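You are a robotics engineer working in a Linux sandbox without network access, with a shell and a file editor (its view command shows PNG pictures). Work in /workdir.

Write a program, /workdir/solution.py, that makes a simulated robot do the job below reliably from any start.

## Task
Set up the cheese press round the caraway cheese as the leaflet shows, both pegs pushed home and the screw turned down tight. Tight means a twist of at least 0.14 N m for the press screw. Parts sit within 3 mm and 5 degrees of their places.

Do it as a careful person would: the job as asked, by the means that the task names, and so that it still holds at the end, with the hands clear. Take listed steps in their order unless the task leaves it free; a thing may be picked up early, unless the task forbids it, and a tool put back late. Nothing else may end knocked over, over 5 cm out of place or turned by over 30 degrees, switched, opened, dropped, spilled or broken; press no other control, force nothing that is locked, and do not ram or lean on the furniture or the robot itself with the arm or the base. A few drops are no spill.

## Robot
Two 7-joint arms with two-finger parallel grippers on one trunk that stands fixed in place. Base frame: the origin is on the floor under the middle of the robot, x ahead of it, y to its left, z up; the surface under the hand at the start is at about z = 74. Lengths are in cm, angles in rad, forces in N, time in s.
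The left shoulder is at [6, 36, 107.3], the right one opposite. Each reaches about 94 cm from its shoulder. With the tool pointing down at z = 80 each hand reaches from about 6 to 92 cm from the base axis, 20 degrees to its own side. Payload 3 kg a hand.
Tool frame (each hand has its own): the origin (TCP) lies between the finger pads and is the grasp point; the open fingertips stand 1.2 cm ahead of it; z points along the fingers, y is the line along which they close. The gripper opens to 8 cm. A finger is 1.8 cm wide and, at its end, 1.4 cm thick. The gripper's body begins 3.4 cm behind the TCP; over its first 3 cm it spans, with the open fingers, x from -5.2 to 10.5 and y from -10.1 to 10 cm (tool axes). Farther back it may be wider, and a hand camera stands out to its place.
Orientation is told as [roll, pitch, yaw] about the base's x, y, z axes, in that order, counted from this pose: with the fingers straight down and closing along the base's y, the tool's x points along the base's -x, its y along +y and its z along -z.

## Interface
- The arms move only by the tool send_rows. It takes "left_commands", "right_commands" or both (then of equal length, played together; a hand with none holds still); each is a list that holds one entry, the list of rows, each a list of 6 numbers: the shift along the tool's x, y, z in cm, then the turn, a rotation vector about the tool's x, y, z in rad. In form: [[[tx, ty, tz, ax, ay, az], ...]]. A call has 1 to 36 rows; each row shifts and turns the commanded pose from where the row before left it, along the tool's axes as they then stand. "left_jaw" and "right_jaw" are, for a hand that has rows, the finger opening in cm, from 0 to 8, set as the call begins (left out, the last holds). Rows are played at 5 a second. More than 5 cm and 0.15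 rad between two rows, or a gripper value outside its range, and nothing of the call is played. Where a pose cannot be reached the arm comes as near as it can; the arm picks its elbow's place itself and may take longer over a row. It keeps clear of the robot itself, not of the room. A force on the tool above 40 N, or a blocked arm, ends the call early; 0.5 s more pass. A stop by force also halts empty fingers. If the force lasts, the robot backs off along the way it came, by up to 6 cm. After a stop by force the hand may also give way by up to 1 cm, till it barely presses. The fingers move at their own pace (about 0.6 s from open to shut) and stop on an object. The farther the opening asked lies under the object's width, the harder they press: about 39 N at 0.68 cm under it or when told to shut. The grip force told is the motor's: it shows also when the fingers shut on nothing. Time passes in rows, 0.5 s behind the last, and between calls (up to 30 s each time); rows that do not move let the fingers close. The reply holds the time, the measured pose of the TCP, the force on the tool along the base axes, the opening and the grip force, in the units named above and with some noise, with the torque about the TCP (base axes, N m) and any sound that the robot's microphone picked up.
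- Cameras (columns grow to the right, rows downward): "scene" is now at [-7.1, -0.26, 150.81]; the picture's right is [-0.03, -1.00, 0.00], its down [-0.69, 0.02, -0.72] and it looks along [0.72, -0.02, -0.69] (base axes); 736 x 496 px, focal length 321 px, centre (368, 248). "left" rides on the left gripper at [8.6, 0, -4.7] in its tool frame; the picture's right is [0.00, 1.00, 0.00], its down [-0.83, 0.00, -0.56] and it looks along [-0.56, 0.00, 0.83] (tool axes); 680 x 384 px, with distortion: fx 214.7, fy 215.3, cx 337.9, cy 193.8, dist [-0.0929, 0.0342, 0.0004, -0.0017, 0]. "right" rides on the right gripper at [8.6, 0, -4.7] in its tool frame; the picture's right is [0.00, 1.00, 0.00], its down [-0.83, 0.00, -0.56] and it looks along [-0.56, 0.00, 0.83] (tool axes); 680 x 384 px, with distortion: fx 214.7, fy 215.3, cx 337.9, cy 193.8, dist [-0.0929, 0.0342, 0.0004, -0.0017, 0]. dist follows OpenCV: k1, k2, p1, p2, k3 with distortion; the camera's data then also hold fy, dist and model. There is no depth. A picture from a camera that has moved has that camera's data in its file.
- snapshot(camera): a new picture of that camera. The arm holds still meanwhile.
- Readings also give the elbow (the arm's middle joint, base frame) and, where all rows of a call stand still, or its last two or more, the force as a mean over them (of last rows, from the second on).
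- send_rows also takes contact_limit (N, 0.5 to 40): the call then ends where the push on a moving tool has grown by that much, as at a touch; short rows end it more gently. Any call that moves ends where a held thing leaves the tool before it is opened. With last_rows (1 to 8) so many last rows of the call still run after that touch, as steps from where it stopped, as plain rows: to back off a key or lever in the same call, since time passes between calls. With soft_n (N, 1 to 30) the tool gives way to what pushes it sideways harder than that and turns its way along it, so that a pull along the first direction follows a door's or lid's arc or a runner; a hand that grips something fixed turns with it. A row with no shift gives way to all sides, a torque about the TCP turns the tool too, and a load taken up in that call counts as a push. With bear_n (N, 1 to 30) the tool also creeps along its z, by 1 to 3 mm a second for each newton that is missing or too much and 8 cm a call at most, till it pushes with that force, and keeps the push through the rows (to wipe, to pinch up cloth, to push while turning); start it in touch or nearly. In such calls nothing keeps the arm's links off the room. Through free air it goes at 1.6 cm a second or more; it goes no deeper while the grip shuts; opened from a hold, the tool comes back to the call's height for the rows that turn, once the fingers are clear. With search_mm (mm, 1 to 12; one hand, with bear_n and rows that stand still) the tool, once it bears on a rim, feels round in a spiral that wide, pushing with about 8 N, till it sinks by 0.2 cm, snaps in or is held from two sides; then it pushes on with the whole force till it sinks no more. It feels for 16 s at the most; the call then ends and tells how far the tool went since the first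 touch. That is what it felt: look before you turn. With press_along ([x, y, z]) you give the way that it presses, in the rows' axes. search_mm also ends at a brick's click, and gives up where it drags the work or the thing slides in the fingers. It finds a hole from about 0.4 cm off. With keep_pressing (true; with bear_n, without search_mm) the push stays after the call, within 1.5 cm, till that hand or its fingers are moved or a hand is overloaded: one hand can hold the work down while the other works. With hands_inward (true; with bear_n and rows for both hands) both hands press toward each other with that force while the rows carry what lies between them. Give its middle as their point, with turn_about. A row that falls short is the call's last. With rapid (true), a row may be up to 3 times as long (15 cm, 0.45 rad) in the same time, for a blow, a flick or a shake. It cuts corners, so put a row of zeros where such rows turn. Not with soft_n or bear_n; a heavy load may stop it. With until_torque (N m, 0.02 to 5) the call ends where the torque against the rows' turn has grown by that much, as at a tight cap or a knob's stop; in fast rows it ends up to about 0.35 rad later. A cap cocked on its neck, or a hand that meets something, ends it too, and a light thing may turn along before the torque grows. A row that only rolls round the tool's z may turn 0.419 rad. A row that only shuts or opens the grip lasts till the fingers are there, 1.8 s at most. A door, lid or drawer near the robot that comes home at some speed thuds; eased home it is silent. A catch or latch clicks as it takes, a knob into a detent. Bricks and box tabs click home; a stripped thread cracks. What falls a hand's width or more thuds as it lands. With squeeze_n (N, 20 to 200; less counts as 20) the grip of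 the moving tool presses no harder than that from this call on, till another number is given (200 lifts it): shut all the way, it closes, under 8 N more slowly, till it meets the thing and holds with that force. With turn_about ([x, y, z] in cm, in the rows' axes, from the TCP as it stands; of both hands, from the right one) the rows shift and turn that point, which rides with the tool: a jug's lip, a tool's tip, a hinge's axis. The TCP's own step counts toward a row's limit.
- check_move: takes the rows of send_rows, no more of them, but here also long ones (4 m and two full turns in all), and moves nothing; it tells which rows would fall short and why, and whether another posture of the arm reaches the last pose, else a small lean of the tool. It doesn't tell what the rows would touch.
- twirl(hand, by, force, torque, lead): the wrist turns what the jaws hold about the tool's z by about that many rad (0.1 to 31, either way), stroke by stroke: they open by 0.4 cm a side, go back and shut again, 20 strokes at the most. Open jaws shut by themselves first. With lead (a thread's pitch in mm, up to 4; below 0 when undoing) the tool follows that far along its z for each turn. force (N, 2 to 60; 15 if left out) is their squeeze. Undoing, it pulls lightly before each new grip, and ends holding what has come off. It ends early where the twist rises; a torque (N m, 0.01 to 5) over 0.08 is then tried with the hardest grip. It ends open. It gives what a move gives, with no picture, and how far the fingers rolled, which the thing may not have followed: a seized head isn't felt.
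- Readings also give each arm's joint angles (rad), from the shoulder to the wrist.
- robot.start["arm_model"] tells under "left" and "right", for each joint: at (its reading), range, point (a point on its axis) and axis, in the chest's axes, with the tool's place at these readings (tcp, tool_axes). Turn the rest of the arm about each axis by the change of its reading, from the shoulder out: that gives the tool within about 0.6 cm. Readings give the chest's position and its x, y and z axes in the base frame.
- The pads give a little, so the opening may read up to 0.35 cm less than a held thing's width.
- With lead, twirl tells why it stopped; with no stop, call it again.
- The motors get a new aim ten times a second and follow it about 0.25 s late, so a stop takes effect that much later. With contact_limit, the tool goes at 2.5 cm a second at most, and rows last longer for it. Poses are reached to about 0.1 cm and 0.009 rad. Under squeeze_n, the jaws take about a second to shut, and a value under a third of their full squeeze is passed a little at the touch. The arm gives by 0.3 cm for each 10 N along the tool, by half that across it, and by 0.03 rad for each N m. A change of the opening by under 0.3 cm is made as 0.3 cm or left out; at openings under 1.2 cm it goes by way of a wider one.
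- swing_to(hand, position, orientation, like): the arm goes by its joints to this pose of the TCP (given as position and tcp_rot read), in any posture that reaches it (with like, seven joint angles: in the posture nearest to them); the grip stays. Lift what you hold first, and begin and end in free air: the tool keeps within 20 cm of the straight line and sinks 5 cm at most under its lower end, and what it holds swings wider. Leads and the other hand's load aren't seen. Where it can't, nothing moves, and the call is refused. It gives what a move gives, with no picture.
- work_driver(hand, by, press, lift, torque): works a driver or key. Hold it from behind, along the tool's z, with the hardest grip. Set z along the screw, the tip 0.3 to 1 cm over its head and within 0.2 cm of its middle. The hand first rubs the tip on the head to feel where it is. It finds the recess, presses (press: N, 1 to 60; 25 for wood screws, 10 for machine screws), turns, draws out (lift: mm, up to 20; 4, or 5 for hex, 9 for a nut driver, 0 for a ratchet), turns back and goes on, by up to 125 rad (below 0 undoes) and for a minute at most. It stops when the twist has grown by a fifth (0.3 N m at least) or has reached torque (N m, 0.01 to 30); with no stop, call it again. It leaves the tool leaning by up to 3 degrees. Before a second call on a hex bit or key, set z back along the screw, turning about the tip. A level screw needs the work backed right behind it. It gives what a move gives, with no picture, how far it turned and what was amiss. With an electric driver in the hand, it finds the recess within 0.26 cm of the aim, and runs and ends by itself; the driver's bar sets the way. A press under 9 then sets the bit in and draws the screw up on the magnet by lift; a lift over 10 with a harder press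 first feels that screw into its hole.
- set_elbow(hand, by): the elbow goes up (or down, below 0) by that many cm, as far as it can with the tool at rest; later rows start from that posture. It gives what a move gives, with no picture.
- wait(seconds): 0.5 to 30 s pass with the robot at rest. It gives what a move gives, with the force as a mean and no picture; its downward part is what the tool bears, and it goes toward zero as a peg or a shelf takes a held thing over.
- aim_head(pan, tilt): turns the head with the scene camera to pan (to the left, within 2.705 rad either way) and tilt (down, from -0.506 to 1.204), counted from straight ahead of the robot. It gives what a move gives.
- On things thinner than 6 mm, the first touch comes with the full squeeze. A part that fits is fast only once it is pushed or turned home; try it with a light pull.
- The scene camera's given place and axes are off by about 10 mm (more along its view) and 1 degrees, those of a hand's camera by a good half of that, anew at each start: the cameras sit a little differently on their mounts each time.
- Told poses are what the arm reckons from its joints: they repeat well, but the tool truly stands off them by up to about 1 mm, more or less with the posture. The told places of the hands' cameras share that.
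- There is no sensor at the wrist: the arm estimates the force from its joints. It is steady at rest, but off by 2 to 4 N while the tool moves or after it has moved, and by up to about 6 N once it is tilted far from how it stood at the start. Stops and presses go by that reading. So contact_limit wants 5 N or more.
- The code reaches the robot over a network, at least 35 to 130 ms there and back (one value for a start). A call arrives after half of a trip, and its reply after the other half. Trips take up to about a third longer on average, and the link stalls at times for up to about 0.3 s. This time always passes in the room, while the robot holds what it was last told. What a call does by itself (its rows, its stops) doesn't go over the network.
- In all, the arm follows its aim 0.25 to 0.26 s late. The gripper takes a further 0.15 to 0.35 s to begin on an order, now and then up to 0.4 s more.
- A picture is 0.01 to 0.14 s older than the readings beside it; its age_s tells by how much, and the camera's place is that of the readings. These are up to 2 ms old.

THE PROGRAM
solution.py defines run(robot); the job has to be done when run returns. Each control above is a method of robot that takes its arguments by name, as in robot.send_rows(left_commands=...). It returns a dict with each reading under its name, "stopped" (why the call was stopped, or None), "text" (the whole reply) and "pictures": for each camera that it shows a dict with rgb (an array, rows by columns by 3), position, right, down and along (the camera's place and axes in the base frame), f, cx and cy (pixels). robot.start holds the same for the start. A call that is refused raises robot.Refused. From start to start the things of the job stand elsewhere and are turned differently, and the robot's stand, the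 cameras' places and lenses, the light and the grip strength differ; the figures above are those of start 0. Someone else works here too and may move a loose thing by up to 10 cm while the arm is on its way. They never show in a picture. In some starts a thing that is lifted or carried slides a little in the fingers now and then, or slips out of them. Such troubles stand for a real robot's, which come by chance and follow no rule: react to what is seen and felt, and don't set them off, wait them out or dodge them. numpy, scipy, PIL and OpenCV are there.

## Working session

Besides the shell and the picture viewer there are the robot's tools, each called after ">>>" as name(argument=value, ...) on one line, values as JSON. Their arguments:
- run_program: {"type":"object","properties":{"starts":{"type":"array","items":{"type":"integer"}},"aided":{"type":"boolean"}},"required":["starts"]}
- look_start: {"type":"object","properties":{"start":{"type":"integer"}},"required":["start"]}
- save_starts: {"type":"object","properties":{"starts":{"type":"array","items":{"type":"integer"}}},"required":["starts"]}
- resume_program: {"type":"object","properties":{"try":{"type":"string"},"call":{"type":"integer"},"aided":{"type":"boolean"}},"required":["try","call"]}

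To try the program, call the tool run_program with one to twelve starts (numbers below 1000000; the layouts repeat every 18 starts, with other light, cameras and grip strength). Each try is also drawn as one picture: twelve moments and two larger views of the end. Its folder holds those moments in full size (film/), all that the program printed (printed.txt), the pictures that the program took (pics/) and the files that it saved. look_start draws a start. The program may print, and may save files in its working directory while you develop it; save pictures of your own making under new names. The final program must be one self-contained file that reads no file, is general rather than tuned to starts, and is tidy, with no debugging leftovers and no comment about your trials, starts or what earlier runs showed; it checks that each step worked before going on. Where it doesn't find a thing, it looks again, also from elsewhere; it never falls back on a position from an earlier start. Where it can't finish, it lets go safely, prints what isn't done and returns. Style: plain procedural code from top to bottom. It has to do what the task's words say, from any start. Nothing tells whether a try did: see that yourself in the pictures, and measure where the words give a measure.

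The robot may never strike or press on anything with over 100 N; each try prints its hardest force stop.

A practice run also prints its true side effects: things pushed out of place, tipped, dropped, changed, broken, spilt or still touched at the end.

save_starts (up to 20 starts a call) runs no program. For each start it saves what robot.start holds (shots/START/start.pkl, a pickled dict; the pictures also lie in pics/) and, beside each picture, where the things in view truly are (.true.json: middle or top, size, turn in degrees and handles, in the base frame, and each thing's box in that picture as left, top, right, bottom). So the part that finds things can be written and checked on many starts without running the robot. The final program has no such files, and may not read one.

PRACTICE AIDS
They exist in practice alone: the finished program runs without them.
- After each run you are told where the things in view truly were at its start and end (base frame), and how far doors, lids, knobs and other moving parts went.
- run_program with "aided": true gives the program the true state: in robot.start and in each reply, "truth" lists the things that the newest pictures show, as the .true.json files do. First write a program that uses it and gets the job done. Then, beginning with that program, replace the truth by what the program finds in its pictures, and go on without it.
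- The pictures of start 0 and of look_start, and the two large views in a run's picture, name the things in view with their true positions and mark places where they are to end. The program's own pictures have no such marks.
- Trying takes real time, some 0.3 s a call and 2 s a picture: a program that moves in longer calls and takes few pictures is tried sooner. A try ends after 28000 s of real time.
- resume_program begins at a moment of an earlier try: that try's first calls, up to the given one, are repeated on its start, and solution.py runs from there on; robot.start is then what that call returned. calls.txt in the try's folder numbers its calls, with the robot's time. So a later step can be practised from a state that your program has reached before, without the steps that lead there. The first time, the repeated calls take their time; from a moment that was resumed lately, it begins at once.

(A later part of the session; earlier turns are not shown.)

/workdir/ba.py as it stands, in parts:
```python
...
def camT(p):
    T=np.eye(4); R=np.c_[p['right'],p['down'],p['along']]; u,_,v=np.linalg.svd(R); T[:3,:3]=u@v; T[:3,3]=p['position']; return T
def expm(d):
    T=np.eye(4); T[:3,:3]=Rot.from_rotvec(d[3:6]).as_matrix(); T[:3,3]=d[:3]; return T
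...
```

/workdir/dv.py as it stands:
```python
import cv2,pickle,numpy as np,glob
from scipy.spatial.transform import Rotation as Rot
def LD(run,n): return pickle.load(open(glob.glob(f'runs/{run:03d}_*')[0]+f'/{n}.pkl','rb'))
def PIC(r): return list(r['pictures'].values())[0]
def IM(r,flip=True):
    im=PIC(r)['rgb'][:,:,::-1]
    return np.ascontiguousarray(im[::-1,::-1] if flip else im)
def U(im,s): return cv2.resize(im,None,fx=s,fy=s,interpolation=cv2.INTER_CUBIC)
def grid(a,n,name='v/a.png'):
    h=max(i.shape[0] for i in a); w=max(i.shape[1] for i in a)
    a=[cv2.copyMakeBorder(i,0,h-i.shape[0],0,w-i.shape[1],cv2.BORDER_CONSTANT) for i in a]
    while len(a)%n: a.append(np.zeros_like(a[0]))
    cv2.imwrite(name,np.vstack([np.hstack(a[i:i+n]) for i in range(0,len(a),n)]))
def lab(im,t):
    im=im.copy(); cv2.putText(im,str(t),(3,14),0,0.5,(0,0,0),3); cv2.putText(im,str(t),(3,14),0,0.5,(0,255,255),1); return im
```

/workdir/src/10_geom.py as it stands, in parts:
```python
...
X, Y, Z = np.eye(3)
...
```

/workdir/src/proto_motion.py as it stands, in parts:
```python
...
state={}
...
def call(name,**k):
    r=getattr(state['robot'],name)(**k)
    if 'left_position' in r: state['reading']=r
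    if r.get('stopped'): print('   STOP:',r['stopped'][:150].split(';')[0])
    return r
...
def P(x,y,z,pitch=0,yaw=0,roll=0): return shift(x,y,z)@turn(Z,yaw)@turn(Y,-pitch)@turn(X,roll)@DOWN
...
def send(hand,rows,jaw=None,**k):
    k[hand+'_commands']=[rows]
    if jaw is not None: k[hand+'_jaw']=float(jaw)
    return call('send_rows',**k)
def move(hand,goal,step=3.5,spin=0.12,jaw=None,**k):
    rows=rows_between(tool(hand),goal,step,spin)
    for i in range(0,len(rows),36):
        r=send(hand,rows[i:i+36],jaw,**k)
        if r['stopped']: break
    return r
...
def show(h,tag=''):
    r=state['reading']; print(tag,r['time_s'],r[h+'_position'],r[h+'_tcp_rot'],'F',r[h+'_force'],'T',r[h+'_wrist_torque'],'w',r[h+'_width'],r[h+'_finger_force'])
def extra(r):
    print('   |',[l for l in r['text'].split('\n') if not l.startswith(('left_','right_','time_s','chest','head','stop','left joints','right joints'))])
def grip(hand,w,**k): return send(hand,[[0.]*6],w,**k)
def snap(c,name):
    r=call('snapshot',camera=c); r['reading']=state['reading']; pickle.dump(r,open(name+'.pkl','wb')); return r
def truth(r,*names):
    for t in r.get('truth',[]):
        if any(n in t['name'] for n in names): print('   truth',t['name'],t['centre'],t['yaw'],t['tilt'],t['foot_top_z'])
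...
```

>>> resume_program(try="runs/008_start12", call=224, aided=true)

```text
start 12: the program ran to its end; ended at 480 s after 117 calls; force stops 0; side effects: none; picture: runs/009_start12/film.png
truly, at the start (base frame, cm): whey cup middle [65.0, -28.0, 76.7], turned -90.0 degrees; drain board middle [56.4, 24.5, 76.6], turned -90.0 degrees; press post middle [73.0, -15.5, 81.7], turned -90.0 degrees; press post middle [73.0, -22.0, 81.7], turned -90.0 degrees; caraway cheese middle [65.0, -18.0, 76.9], turned -90.0 degrees; pressing board middle [73.5, 24.5, 76.6], turned -90.0 degrees; press crossbar middle [66.0, 24.5, 76.9], turned -90.0 degrees; press peg middle [55.5, -16.0, 76.8], turned -90.0 degrees; press peg middle [55.5, -23.0, 76.8], turned -90.0 degrees; press screw middle [73.0, -29.0, 77.8], turned 0.0 degrees; cheese press base middle [61.9, 1.0, 78.2], turned -90.0 degrees; dark work board middle [64.0, 1.0, 75.9], turned -90.0 degrees; cheese press leaflet middle [90.3, -9.1, 87.3], turned -92.0 degrees
truly, at the end (base frame, cm): whey cup middle [58.0, 0.7, 78.7], turned -104.0 degrees; drain board middle [64.1, 0.9, 81.0], turned -90.0 degrees; press post middle [65.2, 9.0, 84.3], turned -90.0 degrees; press post middle [65.2, -7.0, 84.3], turned -90.0 degrees; caraway cheese middle [64.9, 1.1, 83.3], turned -90.0 degrees; pressing board middle [65.2, 1.0, 85.6], turned -91.0 degrees; press crossbar middle [65.2, 0.9, 87.9], turned -90.0 degrees; press peg middle [64.7, 8.9, 89.2], turned -93.0 degrees; press peg middle [64.5, -7.1, 89.2], turned -92.0 degrees; press screw middle [65.2, 0.9, 89.1], turned 96.0 degrees; cheese press base middle [62.0, 1.0, 78.2], turned -90.0 degrees; dark work board middle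 [64.0, 1.0, 75.9], turned -90.0 degrees; cheese press leaflet middle [90.3, -9.1, 87.3], turned -92.0 degrees
truly, parts that move: work kitchen light switch turns from 0 (shut) to 14 (open) degrees: 14 at the start, 14 to 14 on the way, 14 at the end
0 [(1.274, 0.32, 91.77), (0.879, 0.24, 91.76), (0.49, 0.19, 91.72), (0.099, 0.25, 91.7), (-0.297, 0.24, 91.69), (-0.691, 0.27, 91.68), (-1.084, 0.12, 91.67), (-1.471, 0.41, 91.66)]
   truth press screw [65.1, 1.0, 89.8] 96.0 0 [87.2, 92.4]
1 [(1.284, 0.29, 91.59), (0.888, 0.13, 91.58), (0.497, 0.27, 91.57), (0.105, 0.33, 91.55), (-0.291, 0.2, 91.53), (-0.681, 0.19, 91.53), (-1.073, 0.22, 91.52), (-1.464, 0.35, 91.5)]
   truth press screw [65.2, 1.0, 89.7] -84.0 0 [87.2, 92.3]
2 [(1.286, 0.33, 91.5), (0.897, 0.25, 91.46), (0.501, 0.34, 91.45), (0.11, 0.25, 91.43), (-0.281, 0.22, 91.42), (-0.672, 0.38, 91.41), (-1.07, 0.37, 91.38), (-1.459, 0.27, 91.37)]
   truth press screw [65.2, 1.0, 89.6] 97.0 0 [87.1, 92.2]
3 [(1.288, 0.27, 91.34), (0.897, 0.24, 91.33), (0.501, 0.39, 91.32), (0.103, 0.3, 91.31), (-0.286, 0.27, 91.3), (-0.677, 0.29, 91.31), (-1.068, 0.37, 91.3), (-1.463, 0.2, 91.28)]
   truth press screw [65.2, 1.1, 89.5] -84.0 0 [87.0, 92.1]
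4 [(1.281, 0.27, 91.27), (0.892, 0.25, 91.27), (0.501, 0.29, 91.26), (0.105, 0.12, 91.26), (-0.283, 0.2, 91.27), (-0.677, 0.24, 91.23), (-1.065, 0.28, 91.22), (-1.466, 0.32, 91.19)]
   truth press screw [65.2, 1.0, 89.5] 96.0 0 [86.9, 92.0]
5 [(1.278, 0.25, 91.16), (0.883, 0.2, 91.15), (0.494, 0.14, 91.14), (0.105, 0.26, 91.13), (-0.292, 0.24, 91.1), (-0.684, 0.22, 91.1), (-1.074, 0.26, 91.08), (-1.465, 0.4, 91.08)]
   truth press screw [65.2, 0.9, 89.4] -84.0 0 [86.8, 91.9]
6 [(1.279, 0.2, 91.14), (0.892, 0.38, 91.13), (0.494, 0.21, 91.12), (0.105, 0.33, 91.12), (-0.291, 0.26, 91.12), (-0.681, 0.04, 91.1), (-1.072, 0.25, 91.08), (-1.47, 0.24, 91.07)]
   truth press screw [65.2, 1.1, 89.3] 96.0 0 [86.7, 91.8]
7 [(1.274, 0.35, 91.12), (0.882, 0.4, 91.11), (0.487, 0.16, 91.1), (0.094, 0.24, 91.09), (-0.293, 0.22, 91.06), (-0.688, 0.38, 91.06), (-1.081, 0.21, 91.01), (-1.473, 0.35, 91.0)]
   truth press screw [65.2, 1.0, 89.2] -84.0 0 [86.6, 91.7]
8 [(1.269, 0.33, 90.98), (0.876, 0.28, 90.97), (0.487, 0.33, 90.96), (0.091, 0.42, 90.95), (-0.3, 0.05, 90.93), (-0.691, 0.32, 90.91), (-1.089, 0.08, 90.91), (-1.48, 0.12, 90.91)]
   truth press screw [65.2, 0.9, 89.1] 96.0 0 [86.5, 91.7]
```

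```bash
cd /workdir; tail -1 runs/009_start12/calls.txt
cat src/10_geom.py src/proto_motion.py > solution.py; cat >> solution.py <<'E'
def run(robot):
    state['robot']=robot; state['reading']=robot.start
    h='right'; z=90.9; yaw=-1.48
    for k in range(9):
        yaw+=np.pi
        move(h,P(65.2,1,z,0,yaw-1.5),spin=0.14);move(h,P(65.2,1,z,0,yaw),spin=0.14); grip(h,0); o=[]
        if k==0:
            print([call('wait',seconds=1)[h+'_wrist_torque'][2] for i in range(8)]); extra(state['reading'])
            print([send(h,[[0.]*6]*5)[h+'_wrist_torque'][2] for i in range(8)]); extra(state['reading'])
        n=4 if k<2 else 16
        for i in range(n):
            r=send(h,[[0,0,0.095/n/4,0,0,np.pi/n/4]]*4 if n==16 else [[0,0,0.095/32,0,0,np.pi/32]]*8); r2=call('wait',seconds=1); o.append((r[h+'_tcp_rot'][2],r[h+'_wrist_torque'][2],r2[h+'_wrist_torque'][2],r2[h+'_force'][2],r2[h+'_width']))
            for q in (r,r2):
                if 'crack' in q['text'] or 'sound' in q['text'] or 'hear' in q['text']: print(i); extra(q)
            if abs(r[h+'_wrist_torque'][2])>1.5: break
        print(k,o); yaw=r[h+'_tcp_rot'][2]; z=r[h+'_position'][2]
        grip(h,6); truth(snap(h,f'sc{k}'),'screw','bar')
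        if i<n-1 or k==5: break
E
```

```text
341 480.0 s snapshot
```

>>> resume_program(try="runs/009_start12", call=341, aided=true)

```text
start 12: the program ran to its end; ended at 597 s after 69 calls; force stops 0; side effects: none; picture: runs/010_start12/film.png
truly, at the start (base frame, cm): whey cup middle [65.0, -28.0, 76.7], turned -90.0 degrees; drain board middle [56.4, 24.5, 76.6], turned -90.0 degrees; press post middle [73.0, -15.5, 81.7], turned -90.0 degrees; press post middle [73.0, -22.0, 81.7], turned -90.0 degrees; caraway cheese middle [65.0, -18.0, 76.9], turned -90.0 degrees; pressing board middle [73.5, 24.5, 76.6], turned -90.0 degrees; press crossbar middle [66.0, 24.5, 76.9], turned -90.0 degrees; press peg middle [55.5, -16.0, 76.8], turned -90.0 degrees; press peg middle [55.5, -23.0, 76.8], turned -90.0 degrees; press screw middle [73.0, -29.0, 77.8], turned 0.0 degrees; cheese press base middle [61.9, 1.0, 78.2], turned -90.0 degrees; dark work board middle [64.0, 1.0, 75.9], turned -90.0 degrees; cheese press leaflet middle [90.3, -9.1, 87.3], turned -92.0 degrees
truly, at the end (base frame, cm): whey cup middle [58.0, 0.8, 78.6], turned -105.0 degrees; drain board middle [64.1, 0.9, 81.0], turned -90.0 degrees; press post middle [65.1, 9.0, 84.3], turned -90.0 degrees; press post middle [65.0, -7.0, 84.3], turned -91.0 degrees; caraway cheese middle [64.9, 1.1, 83.3], turned -90.0 degrees; pressing board middle [65.1, 1.0, 85.6], turned -89.0 degrees; press crossbar middle [65.0, 1.1, 87.9], turned -91.0 degrees; press peg middle [64.3, 9.0, 89.2], turned -91.0 degrees; press peg middle [64.1, -6.9, 89.2], turned -94.0 degrees; press screw middle [65.0, 1.1, 88.8], turned 0.0 degrees; cheese press base middle [62.0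, 1.0, 78.2], turned -90.0 degrees; dark work board middle [64.0, 1.0, 75.9], turned -90.0 degrees; cheese press leaflet middle [90.3, -9.1, 87.3], turned -92.0 degrees
[0.41, 0.39, 0.4, 0.4, 0.39, 0.41, 0.42, 0.39]
   | []
[0.38, 0.41, 0.4, 0.37, 0.4, 0.38, 0.39, 0.38]
   | []
0 [(0.871, 0.18, 0.18, -0.5, 1.39), (0.087, 0.36, 0.36, -0.9, 1.39), (-0.697, 0.36, 0.32, -0.3, 1.39), (-1.482, 0.18, 0.21, -0.3, 1.39)]
   truth press crossbar [65.1, 1.1, 87.9] -91.0 0 [87.0, 88.8]
   truth press screw [65.1, 1.1, 89.0] -84.0 0 [86.4, 91.6]
1 [(0.88, 0.24, 0.24, 0.6, 1.39), (0.096, 0.25, 0.23, -0.1, 1.39), (-0.689, 0.36, 0.37, -0.3, 1.39), (-1.477, 0.19, 0.21, -0.4, 1.39)]
   truth press crossbar [65.1, 1.0, 87.9] -91.0 0 [87.0, 88.8]
   truth press screw [65.1, 1.0, 88.9] 97.0 0 [86.3, 91.5]
2 [(1.473, 0.4, 0.41, -1.3, 1.33), (1.274, 0.06, 0.04, -0.8, 1.33), (1.078, 0.14, 0.14, -0.7, 1.33), (0.883, 0.16, 0.19, -1.4, 1.33), (0.68, 0.26, 0.27, 0.1, 1.33), (0.491, 0.25, 0.27, -1.1, 1.33), (0.292, 0.48, 0.53, 1.7, 1.33), (0.101, 0.53, 0.49, 2.0, 1.33), (-0.082, 0.7, 0.68, 2.6, 1.33), (-0.272, 0.89, 0.86, 1.8, 1.67), (-0.457, 1.64, 1.62, 2.1, 2.07)]
   truth press crossbar [65.0, 1.1, 87.9] -91.0 0 [87.0, 88.8]
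   truth press screw [65.0, 1.1, 88.8] 0.0 0 [86.3, 91.4]
```

```bash
cd /workdir; tail -1 runs/010_start12/calls.txt
cat src/10_geom.py src/proto_motion.py > solution.py; cat >> solution.py <<'E'
def run(robot):
    state['robot']=robot; state['reading']=robot.start
    h='right'
    move(h,P(65,1,98),jaw=8); move(h,P(70,-22,98,0.3)); move('left',P(55,35,100))
    for i,(x,y,z,p) in enumerate([(81.5,-22,85,.4),(81.2,-21.3,84.5,.45),(81.6,-22.6,85.3,.35),(81.3,-22,84,.3)]):
        move(h,P(x,y,z,p)); snap(h,f'ab{i}')
    move(h,P(76,-22,98,0.3)); move(h,P(55,-30,100))
    h='left'; move(h,P(76,12,100,0.4))
    for i,(x,y,z,p) in enumerate([(86,6.6,93.5,.3),(85.6,6,93,.3),(85.8,7,93.2,.33),(85.5,6.3,92.8,.28)]):
        move(h,P(x,y,z,p)); snap(h,f'p5{i}'); show(h)
E
```

```text
410 596.7 s snapshot
```

>>> resume_program(try="runs/010_start12", call=410, aided=true)

```text
start 12: the program ran to its end; ended at 620 s after 22 calls; force stops 0; side effects: none; picture: runs/011_start12/film.png
truly, at the start (base frame, cm): whey cup middle [65.0, -28.0, 76.7], turned -90.0 degrees; drain board middle [56.4, 24.5, 76.6], turned -90.0 degrees; press post middle [73.0, -15.5, 81.7], turned -90.0 degrees; press post middle [73.0, -22.0, 81.7], turned -90.0 degrees; caraway cheese middle [65.0, -18.0, 76.9], turned -90.0 degrees; pressing board middle [73.5, 24.5, 76.6], turned -90.0 degrees; press crossbar middle [66.0, 24.5, 76.9], turned -90.0 degrees; press peg middle [55.5, -16.0, 76.8], turned -90.0 degrees; press peg middle [55.5, -23.0, 76.8], turned -90.0 degrees; press screw middle [73.0, -29.0, 77.8], turned 0.0 degrees; cheese press base middle [61.9, 1.0, 78.2], turned -90.0 degrees; dark work board middle [64.0, 1.0, 75.9], turned -90.0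 degrees; cheese press leaflet middle [90.3, -9.1, 87.3], turned -92.0 degrees
truly, at the end (base frame, cm): whey cup middle [58.0, 0.8, 78.6], turned -105.0 degrees; drain board middle [64.1, 0.9, 81.0], turned -90.0 degrees; press post middle [65.1, 9.0, 84.3], turned -90.0 degrees; press post middle [65.0, -7.0, 84.3], turned -91.0 degrees; caraway cheese middle [64.9, 1.1, 83.3], turned -90.0 degrees; pressing board middle [65.1, 1.0, 85.6], turned -89.0 degrees; press crossbar middle [65.0, 1.1, 87.9], turned -91.0 degrees; press peg middle [64.3, 9.0, 89.2], turned -91.0 degrees; press peg middle [64.1, -6.9, 89.2], turned -94.0 degrees; press screw middle [65.0, 1.1, 88.8], turned 0.0 degrees; cheese press leaflet middle [90.3, -9.1, 87.3], turned -92.0 degrees; cheese press base middle [62.0, 1.0, 78.2], turned -90.0 degrees; half-litre mushroom jar middle [112.1, -2.4, 97.7], turned -11.0 degrees; dark work board middle [64.0, 1.0, 75.9], turned -90.0 degrees; one-litre beetroot jar middle [113.1, 10.9, 76.0], turned 13.0 degrees; half-litre plum jam jar middle [112.5, 8.0, 121.7], turned 11.0 degrees
truly, parts that move: work kitchen light switch turns from 0 (shut) to 14 (open) degrees: 14 at the start, 14 to 14 on the way, 14 at the end
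 616.2 [85.98, 6.52, 93.57] [0.002, -0.309, -0.009] F [0.0, -0.2, 1.2] T [0.24, -0.21, -0.13] w 5.17 0.1
 617.9 [85.62, 6.03, 92.91] [0.002, -0.3, 0.0] F [-0.4, -0.4, 1.3] T [0.25, 0.17, -0.24] w 5.17 0.1
 618.8 [85.76, 7.02, 93.1] [-0.007, -0.326, 0.002] F [-0.5, -0.5, 1.0] T [0.23, -0.01, -0.27] w 5.17 0.0
 619.7 [85.5, 6.35, 92.91] [0.005, -0.283, -0.002] F [-0.4, -0.4, 1.5] T [0.36, -0.04, -0.07] w 5.17 0.0
```

```bash
cd /workdir; python3 - <<'E'
from tri import *
cal=np.load('cal12.npy')
def flat(run,n,c,u0,u1,v0,v1,s=70):
    p=PIC(LD(run,n)); T=camT(p)@expm(c)
    a=np.radians(-2); ey=np.array([np.sin(a)*-1,np.cos(a),0]); ex=np.array([np.cos(a),np.sin(a),0]); lean=np.radians(26.8)
    up=ex*np.sin(lean)+np.array([0,0,1])*np.cos(lean); o=np.array([80.9,-8.8,74])
    u,v=np.meshgrid(np.arange(u0,u1,-1/s),np.arange(v0,v1,-1/s)); X=o+u[...,None]*ey+v[...,None]*up
    px=cv2.projectPoints((X.reshape(-1,3)-T[:3,3])@T[:3,:3],np.zeros(3),np.zeros(3),K,D)[0].reshape(*u.shape,2).astype(np.float32)
    return cv2.remap(np.ascontiguousarray(p['rgb'][:,:,::-1]),px[...,0],px[...,1],cv2.INTER_LANCZOS4)
def merge(L):
    g=[cv2.cvtColor(i,cv2.COLOR_BGR2GRAY).astype(np.float32) for i in L]; acc=L[0].astype(float)
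    for i in range(1,len(L)):
        W=np.eye(3,dtype=np.float32); _,W=cv2.findTransformECC(g[0],g[i],W,cv2.MOTION_HOMOGRAPHY,(3,100,1e-6),None,9)
        acc+=cv2.warpPerspective(L[i],W,L[0].shape[1::-1],flags=cv2.INTER_LANCZOS4|cv2.WARP_INVERSE_MAP,borderMode=cv2.BORDER_REPLICATE)
    a=acc/len(L); return np.clip(a+1.2*(a-cv2.GaussianBlur(a,(0,0),4)),0,255).astype(np.uint8)
A=merge([flat(11,f'ab{i}',cal[:6],-7,-20,9.5,0.5) for i in range(4)])
B=merge([flat(11,f'p5{i}',cal[6:],20.5,10,18,9) for i in range(4)])
grid([A,B],2)
E
```

```text
(no output)
```

View /workdir/v/a.png

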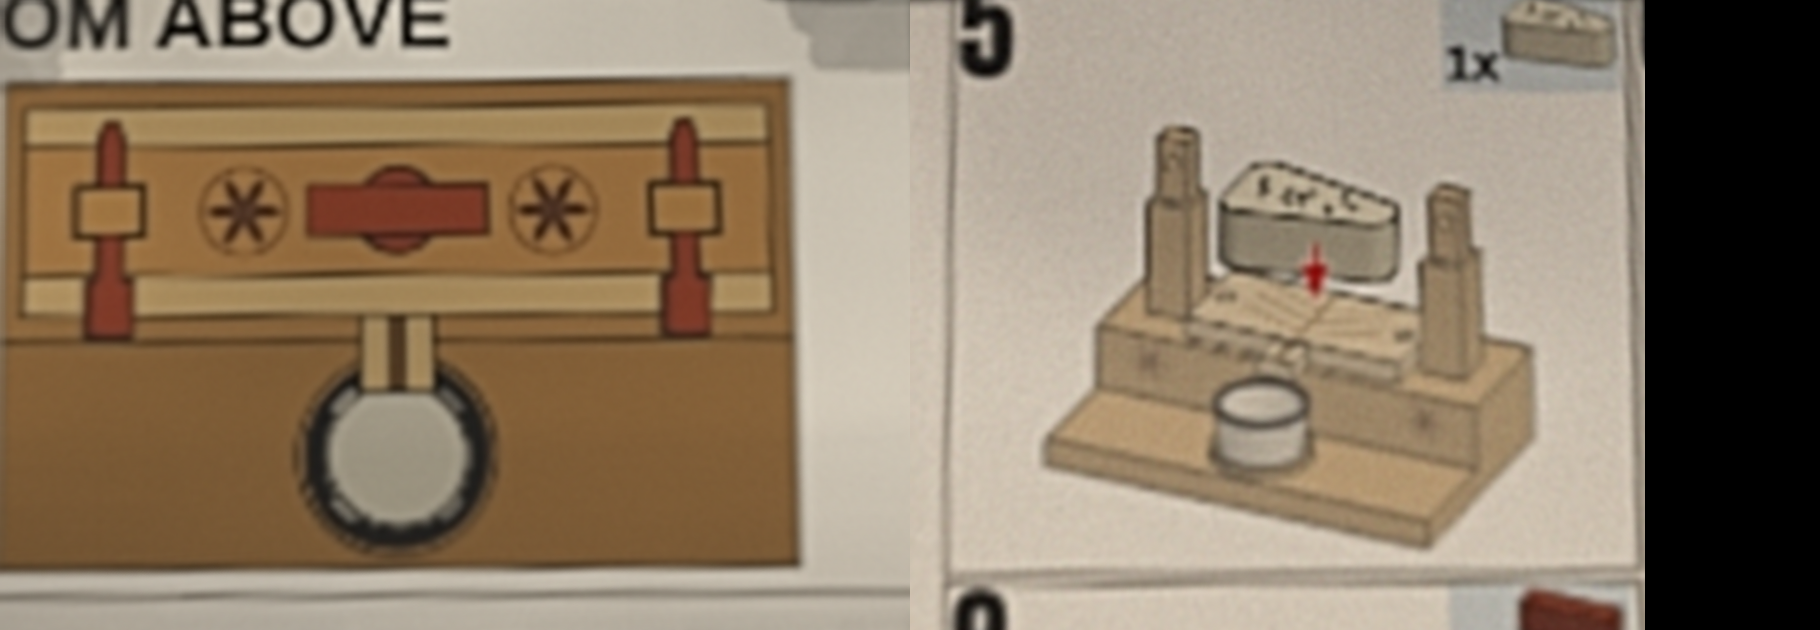

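```bash
cd /workdir
python3 - <<'E'
from dv import *
import json
a=[]
for s in range(18):
    im=cv2.imread(f'shots/{s}/pics/000_right.png'); th=json.load(open(f'shots/{s}/pics/000_right.true.json'))['things']
    b=[t['box'] for t in th if t['name']=='caraway cheese'][0]; x=int(np.clip((b[0]+b[2])//2,150,530)); y=int(np.clip((b[1]+b[3])//2,75,300))
    a.append(lab(U(im[y-75:y+75,x-150:x+100][::-1,::-1],1.3),s))
grid(a,5)
E
```

```text
(no output)
```

View /workdir/v/a.png

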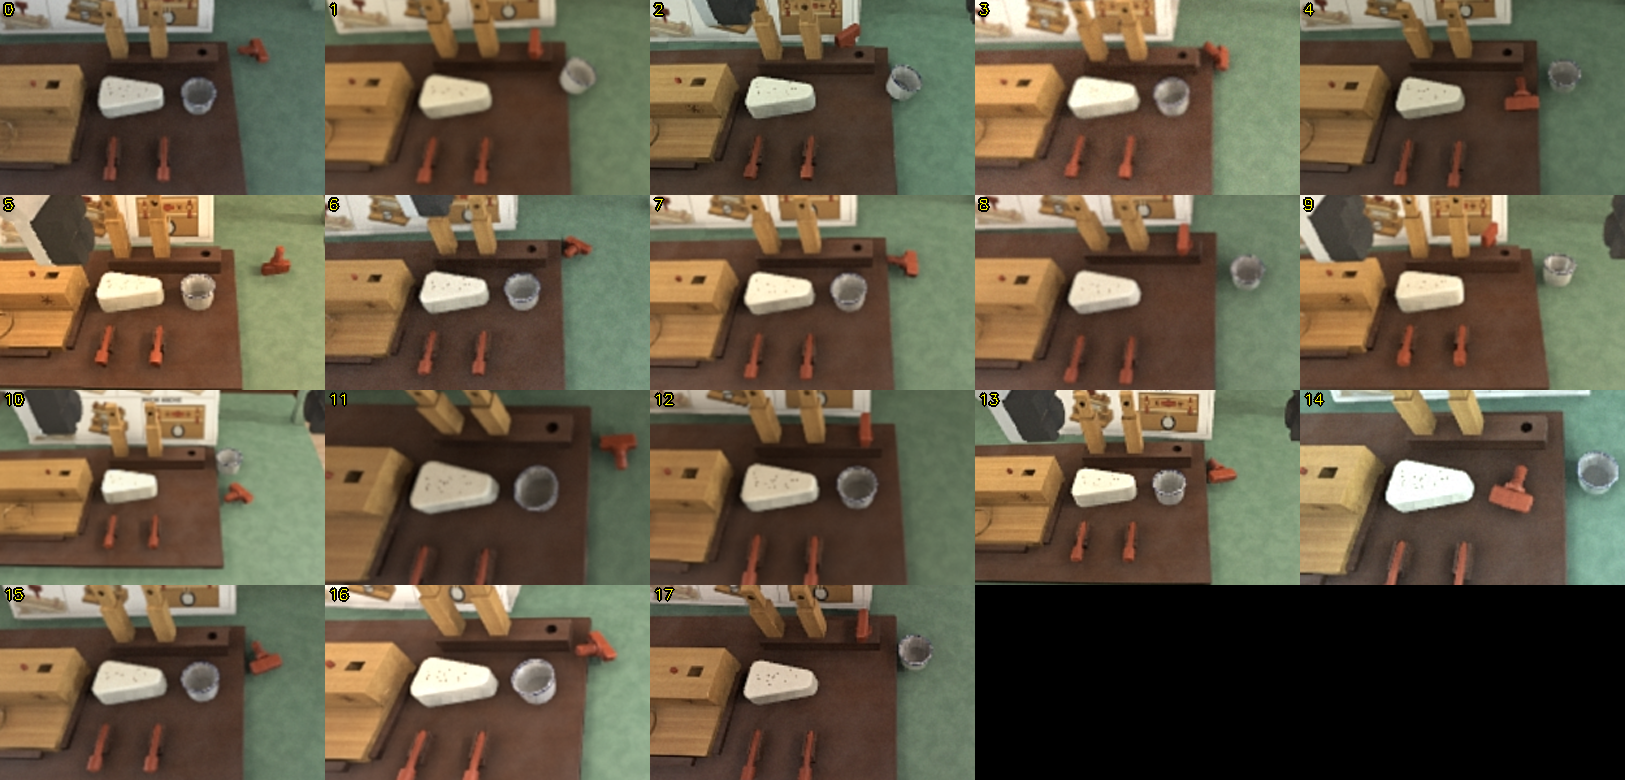

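```bash
cd /workdir && ls && cat src/10_geom.py && cat src/30_vision.py && cat src/proto_motion.py
```

```text
ba.py
base_dev.py
cal12.npy
cal12_0.npy
dims.json
dims0.json
dv.py
fitdims.py
pics
runs
shots
solution.py
src
start0
tab.py
tri.py
up.py
v
import cv2
import numpy as np
from scipy.spatial import ConvexHull
from scipy.spatial.transform import Rotation

# ---------------------------------------------------------------- poses (4 x 4, cm)

X, Y, Z = np.eye(3)


def frame(t=(0, 0, 0), R=None):
    T = np.eye(4)
    T[:3, 3] = t
    if R is not None:
        T[:3, :3] = R
    return T


def shift(x=0.0, y=0.0, z=0.0):
    return frame((x, y, z))


def turn(axis, angle):
    return frame(R=Rotation.from_rotvec(np.asarray(axis, float) * angle).as_matrix())


def twist(d):
    return frame(d[:3], Rotation.from_rotvec(d[3:6]).as_matrix())


def untwist(T):
    return np.r_[T[:3, 3], Rotation.from_matrix(T[:3, :3]).as_rotvec()]


def inv(T):
    return frame(-T[:3, :3].T @ T[:3, 3], T[:3, :3].T)


def place(T, points):
    return np.asarray(points, float) @ T[:3, :3].T + T[:3, 3]


def unit(v):
    return v / np.maximum(np.linalg.norm(v, axis=-1, keepdims=True), 1e-9)


def angle_between(a, b):
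    return float(np.arccos(np.clip(unit(a) @ unit(b), -1, 1)))


def heading(v):
    return float(np.arctan2(v[1], v[0]))


def wrap(angle):
    return (angle + np.pi) % (2 * np.pi) - np.pi


# ---------------------------------------------------------------- shapes


def box(x0, x1, y0, y1, z0, z1):
    return np.array([[x, y, z] for x in (x0, x1) for y in (y0, y1) for z in (z0, z1)], float)


def circle(radius, z, x=0.0, y=0.0, sides=24):
    a = np.arange(sides) * 2 * np.pi / sides
    return np.c_[x + radius * np.cos(a), y + radius * np.sin(a), np.full(sides, z)]


def oblong(half_x, half_y, z, x=0.0, y=0.0):
    return np.array([[x + a * half_x, y + b * half_y, z] for a, b in ((1, 1), (-1, 1), (-1, -1), (1, -1))])


def lathe(profile, x=0.0, y=0.0):
    return np.vstack([circle(r, z, x, y) for r, z in profile])


def planes_of(points):
    return np.unique(ConvexHull(points).equations.round(5), axis=0)


def make_shape(solids=(), rims=(), outlines=(), fillers=(), spacing=0.2):
    """A body as sampled edges plus the convex solids that hide things behind it.

    Solids give both, outlines only edges, fillers only hide; rims are (loop, face normal)."""
    corners, edges = [], []
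    for points in [*solids, *outlines]:
        hull, first = ConvexHull(points), sum(map(len, corners))
        corners.append(points)
        for i, neighbours in enumerate(hull.neighbors):
            for k, j in enumerate(neighbours):
                n1, n2 = hull.equations[i, :3], hull.equations[j, :3]
                if j > i and n1 @ n2 < 0.9999:
                    a, b = np.delete(hull.simplices[i], k) + first
                    edges.append((a, b, n1, n2, n1 @ n2 < 0.6))
    for points, normal in rims:
        first = sum(map(len, corners))
        corners.append(points)
        edges += [(first + i, first + (i + 1) % len(points), normal, normal, True) for i in range(len(points))]
    corners = np.vstack(corners)
    samples = []
    for a, b, n1, n2, sharp in edges:
        count = max(1, int(np.linalg.norm(corners[b] - corners[a]) / spacing))
        samples += [(a, b, (i + 0.5) / count, n1, n2, sharp) for i in range(count)]
    a, b, t, n1, n2, sharp = map(np.array, zip(*samples))
    bodies = [*solids, *fillers]
    return dict(points=corners[a] + t[:, None] * (corners[b] - corners[a]), along=unit(corners[b] - corners[a]),
                n1=n1, n2=n2, sharp=sharp, bodies=bodies, planes=[planes_of(p) for p in bodies],
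                dev=(a, b, t))
# ---------------------------------------------------------------- pictures


def project(view, points):
    """Pixels of points given in the camera's own frame."""
    z = np.maximum(points[:, 2], 1e-3)
    x, y = np.clip(points[:, 0] / z, -4, 4), np.clip(points[:, 1] / z, -4, 4)
    k1, k2, p1, p2, k3 = view["dist"]
    r2 = x * x + y * y
    gain = 1 + r2 * (k1 + r2 * (k2 + r2 * k3))
    u = x * gain + 2 * p1 * x * y + p2 * (r2 + 2 * x * x)
    v = y * gain + p1 * (r2 + 2 * y * y) + 2 * p2 * x * y
    K = view["K"]
    return np.c_[K[0, 0] * u + K[0, 2], K[1, 1] * v + K[1, 2]]


def in_picture(view, pixels, margin=3):
    height, width = view["rgb"].shape[:2]
    return np.all((pixels > margin) & (pixels < [width - 1 - margin, height - 1 - margin]), axis=1)


def hidden(eye, points, things, slack=0.04):
    """Which points lie behind or inside one of the things, each a (shape, pose)."""
    covered = np.zeros(len(points), bool)
    for shape, T in things:
        local, origin = place(inv(T), points), place(inv(T), eye)
        rays = origin - local
        for body, planes in zip(shape["bodies"], shape["planes"]):
            middle = body.mean(0)
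            along = np.clip(((middle - local) * rays).sum(1) / (rays * rays).sum(1), 0, 1)
            off = np.linalg.norm(local + along[:, None] * rays - middle, axis=1)
            near = np.flatnonzero((off < np.linalg.norm(body - middle, axis=1).max()) & ~covered)
            depth = local[near] @ planes[:, :3].T + planes[:, 3] + slack
            rate = rays[near] @ planes[:, :3].T
            t = -depth / np.where(np.abs(rate) < 1e-9, 1e-9, rate)
            enter = np.where(rate < -1e-9, t, 0).max(1, initial=0)
            leave = np.where(rate >= -1e-9, t, 1).min(1, initial=1)
            covered[near] = enter < leave
    return covered


def visible_edges(view, shape, T, others):
    """Indices, pixels and picture normals of the edge samples that the camera sees."""
    to_camera = inv(view["pose"]) @ T
    sight = unit(inv(to_camera)[:3, 3] - shape["points"])
    f1, f2 = (shape["n1"] * sight).sum(1), (shape["n2"] * sight).sum(1)
    index = np.flatnonzero((f1 * f2 < 0) | (shape["sharp"] & (np.minimum(f1, f2) > 0.12)))
    points = place(to_camera, shape["points"][index])
    pixels = project(view, points)
    keep = in_picture(view, pixels) & (points[:, 2] > 1.5)
    index, pixels = index[keep], pixels[keep]
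    keep = ~hidden(view["pose"][:3, 3], place(T, shape["points"][index]), [(shape, T), *others, *view["fingers"]])
    index, pixels = index[keep], pixels[keep]
    step = project(view, place(to_camera, shape["points"][index] + 0.01 * shape["along"][index])) - pixels
    return index, pixels, unit(step)[:, ::-1] * [1, -1]


def sample(image, pixels):
    pixels = pixels.astype(np.float32)
    return cv2.remap(image, pixels[..., 0], pixels[..., 1], cv2.INTER_LINEAR, borderMode=cv2.BORDER_REPLICATE)


def trace_edges(view, pixels, normals, reach):
    """Offset along each normal to the likeliest edge within reach, and that edge's contrast."""
    offsets = np.arange(-reach - 1.5, reach + 1.6, 0.5)
    line = pixels[:, None] + offsets[:, None] * normals[:, None]
    sideways = (normals[:, ::-1] * [1, -1])[:, None]
    profile = sum(sample(view["smooth"], line + k * sideways) for k in (-1, 0, 1)) / 3
    slope = np.linalg.norm(profile[:, 2:] - profile[:, :-2], axis=2)
    peak = (slope[:, 1:-1] >= slope[:, :-2]) & (slope[:, 1:-1] >= slope[:, 2:])
    merit = peak * np.sqrt(slope[:, 1:-1]) * np.exp(-0.5 * (offsets[2:-2] / (0.8 * reach)) ** 2)
    best, rows = merit.argmax(1) + 1, np.arange(len(pixels))
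    before, top, after = slope[rows, best - 1], slope[rows, best], slope[rows, best + 1]
    fine = np.clip(0.5 * (before - after) / np.minimum(before - 2 * top + after, -1e-6), -1, 1)
    return offsets[best + 1] + 0.5 * fine, top * (merit.max(1) > 0)


def match_edges(view, shape, T, others, reach):
    index, pixels, normals = visible_edges(view, shape, T, others)
    if not len(index):
        return None
    offset, contrast = trace_edges(view, pixels, normals, reach)
    return dict(index=index, points=shape["points"][index], normals=normals, offset=offset,
                found=pixels + offset[:, None] * normals, weight=np.clip((contrast - 3) / 15, 0, 1))


def edge_misfit(view, to_camera, match):
    return ((project(view, place(to_camera, match["points"])) - match["found"]) * match["normals"]).sum(1)
import pickle
state={}
DOWN=frame(R=np.diag([-1.,1,-1]))
def call(name,**k):
    r=getattr(state['robot'],name)(**k)
    if 'left_position' in r: state['reading']=r
    if r.get('stopped'): print('   STOP:',r['stopped'][:150].split(';')[0])
    return r
def tool(hand):
    r=state['reading']; return frame(r[hand+'_position'],Rotation.from_euler('xyz',r[hand+'_tcp_rot']).as_matrix())@DOWN
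def P(x,y,z,pitch=0,yaw=0,roll=0): return shift(x,y,z)@turn(Z,yaw)@turn(Y,-pitch)@turn(X,roll)@DOWN
def rows_between(A,B,step,spin):
    d=untwist(inv(A)@B); n=max(1,int(np.ceil(max(np.linalg.norm(d[:3])/step,np.linalg.norm(d[3:])/spin))))
    return [[float(v) for v in np.r_[Rotation.from_rotvec(-d[3:]*i/n).apply(d[:3]/n),d[3:]/n]] for i in range(n)]
def send(hand,rows,jaw=None,**k):
    k[hand+'_commands']=[rows]
    if jaw is not None: k[hand+'_jaw']=float(jaw)
    return call('send_rows',**k)
def move(hand,goal,step=3.5,spin=0.12,jaw=None,**k):
    rows=rows_between(tool(hand),goal,step,spin)
    for i in range(0,len(rows),36):
        r=send(hand,rows[i:i+36],jaw,**k)
        if r['stopped']: break
    return r
def err(hand,goal):
    T=tool(hand); return np.r_[T[:3,3]-goal[:3,3],Rotation.from_matrix(T[:3,:3]@goal[:3,:3].T).as_rotvec()].round(3).tolist()
def show(h,tag=''):
    r=state['reading']; print(tag,r['time_s'],r[h+'_position'],r[h+'_tcp_rot'],'F',r[h+'_force'],'T',r[h+'_wrist_torque'],'w',r[h+'_width'],r[h+'_finger_force'])
def extra(r):
    print('   |',[l for l in r['text'].split('\n') if not l.startswith(('left_','right_','time_s','chest','head','stop','left joints','right joints'))])
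def grip(hand,w,**k): return send(hand,[[0.]*6],w,**k)
def snap(c,name):
    r=call('snapshot',camera=c); r['reading']=state['reading']; pickle.dump(r,open(name+'.pkl','wb')); return r
def truth(r,*names):
    for t in r.get('truth',[]):
        if any(n in t['name'] for n in names): print('   truth',t['name'],t['centre'],t['yaw'],t['tilt'],t['foot_top_z'])
def fine(hand,goal,n=2):
    for i in range(n): move(hand,goal)
```

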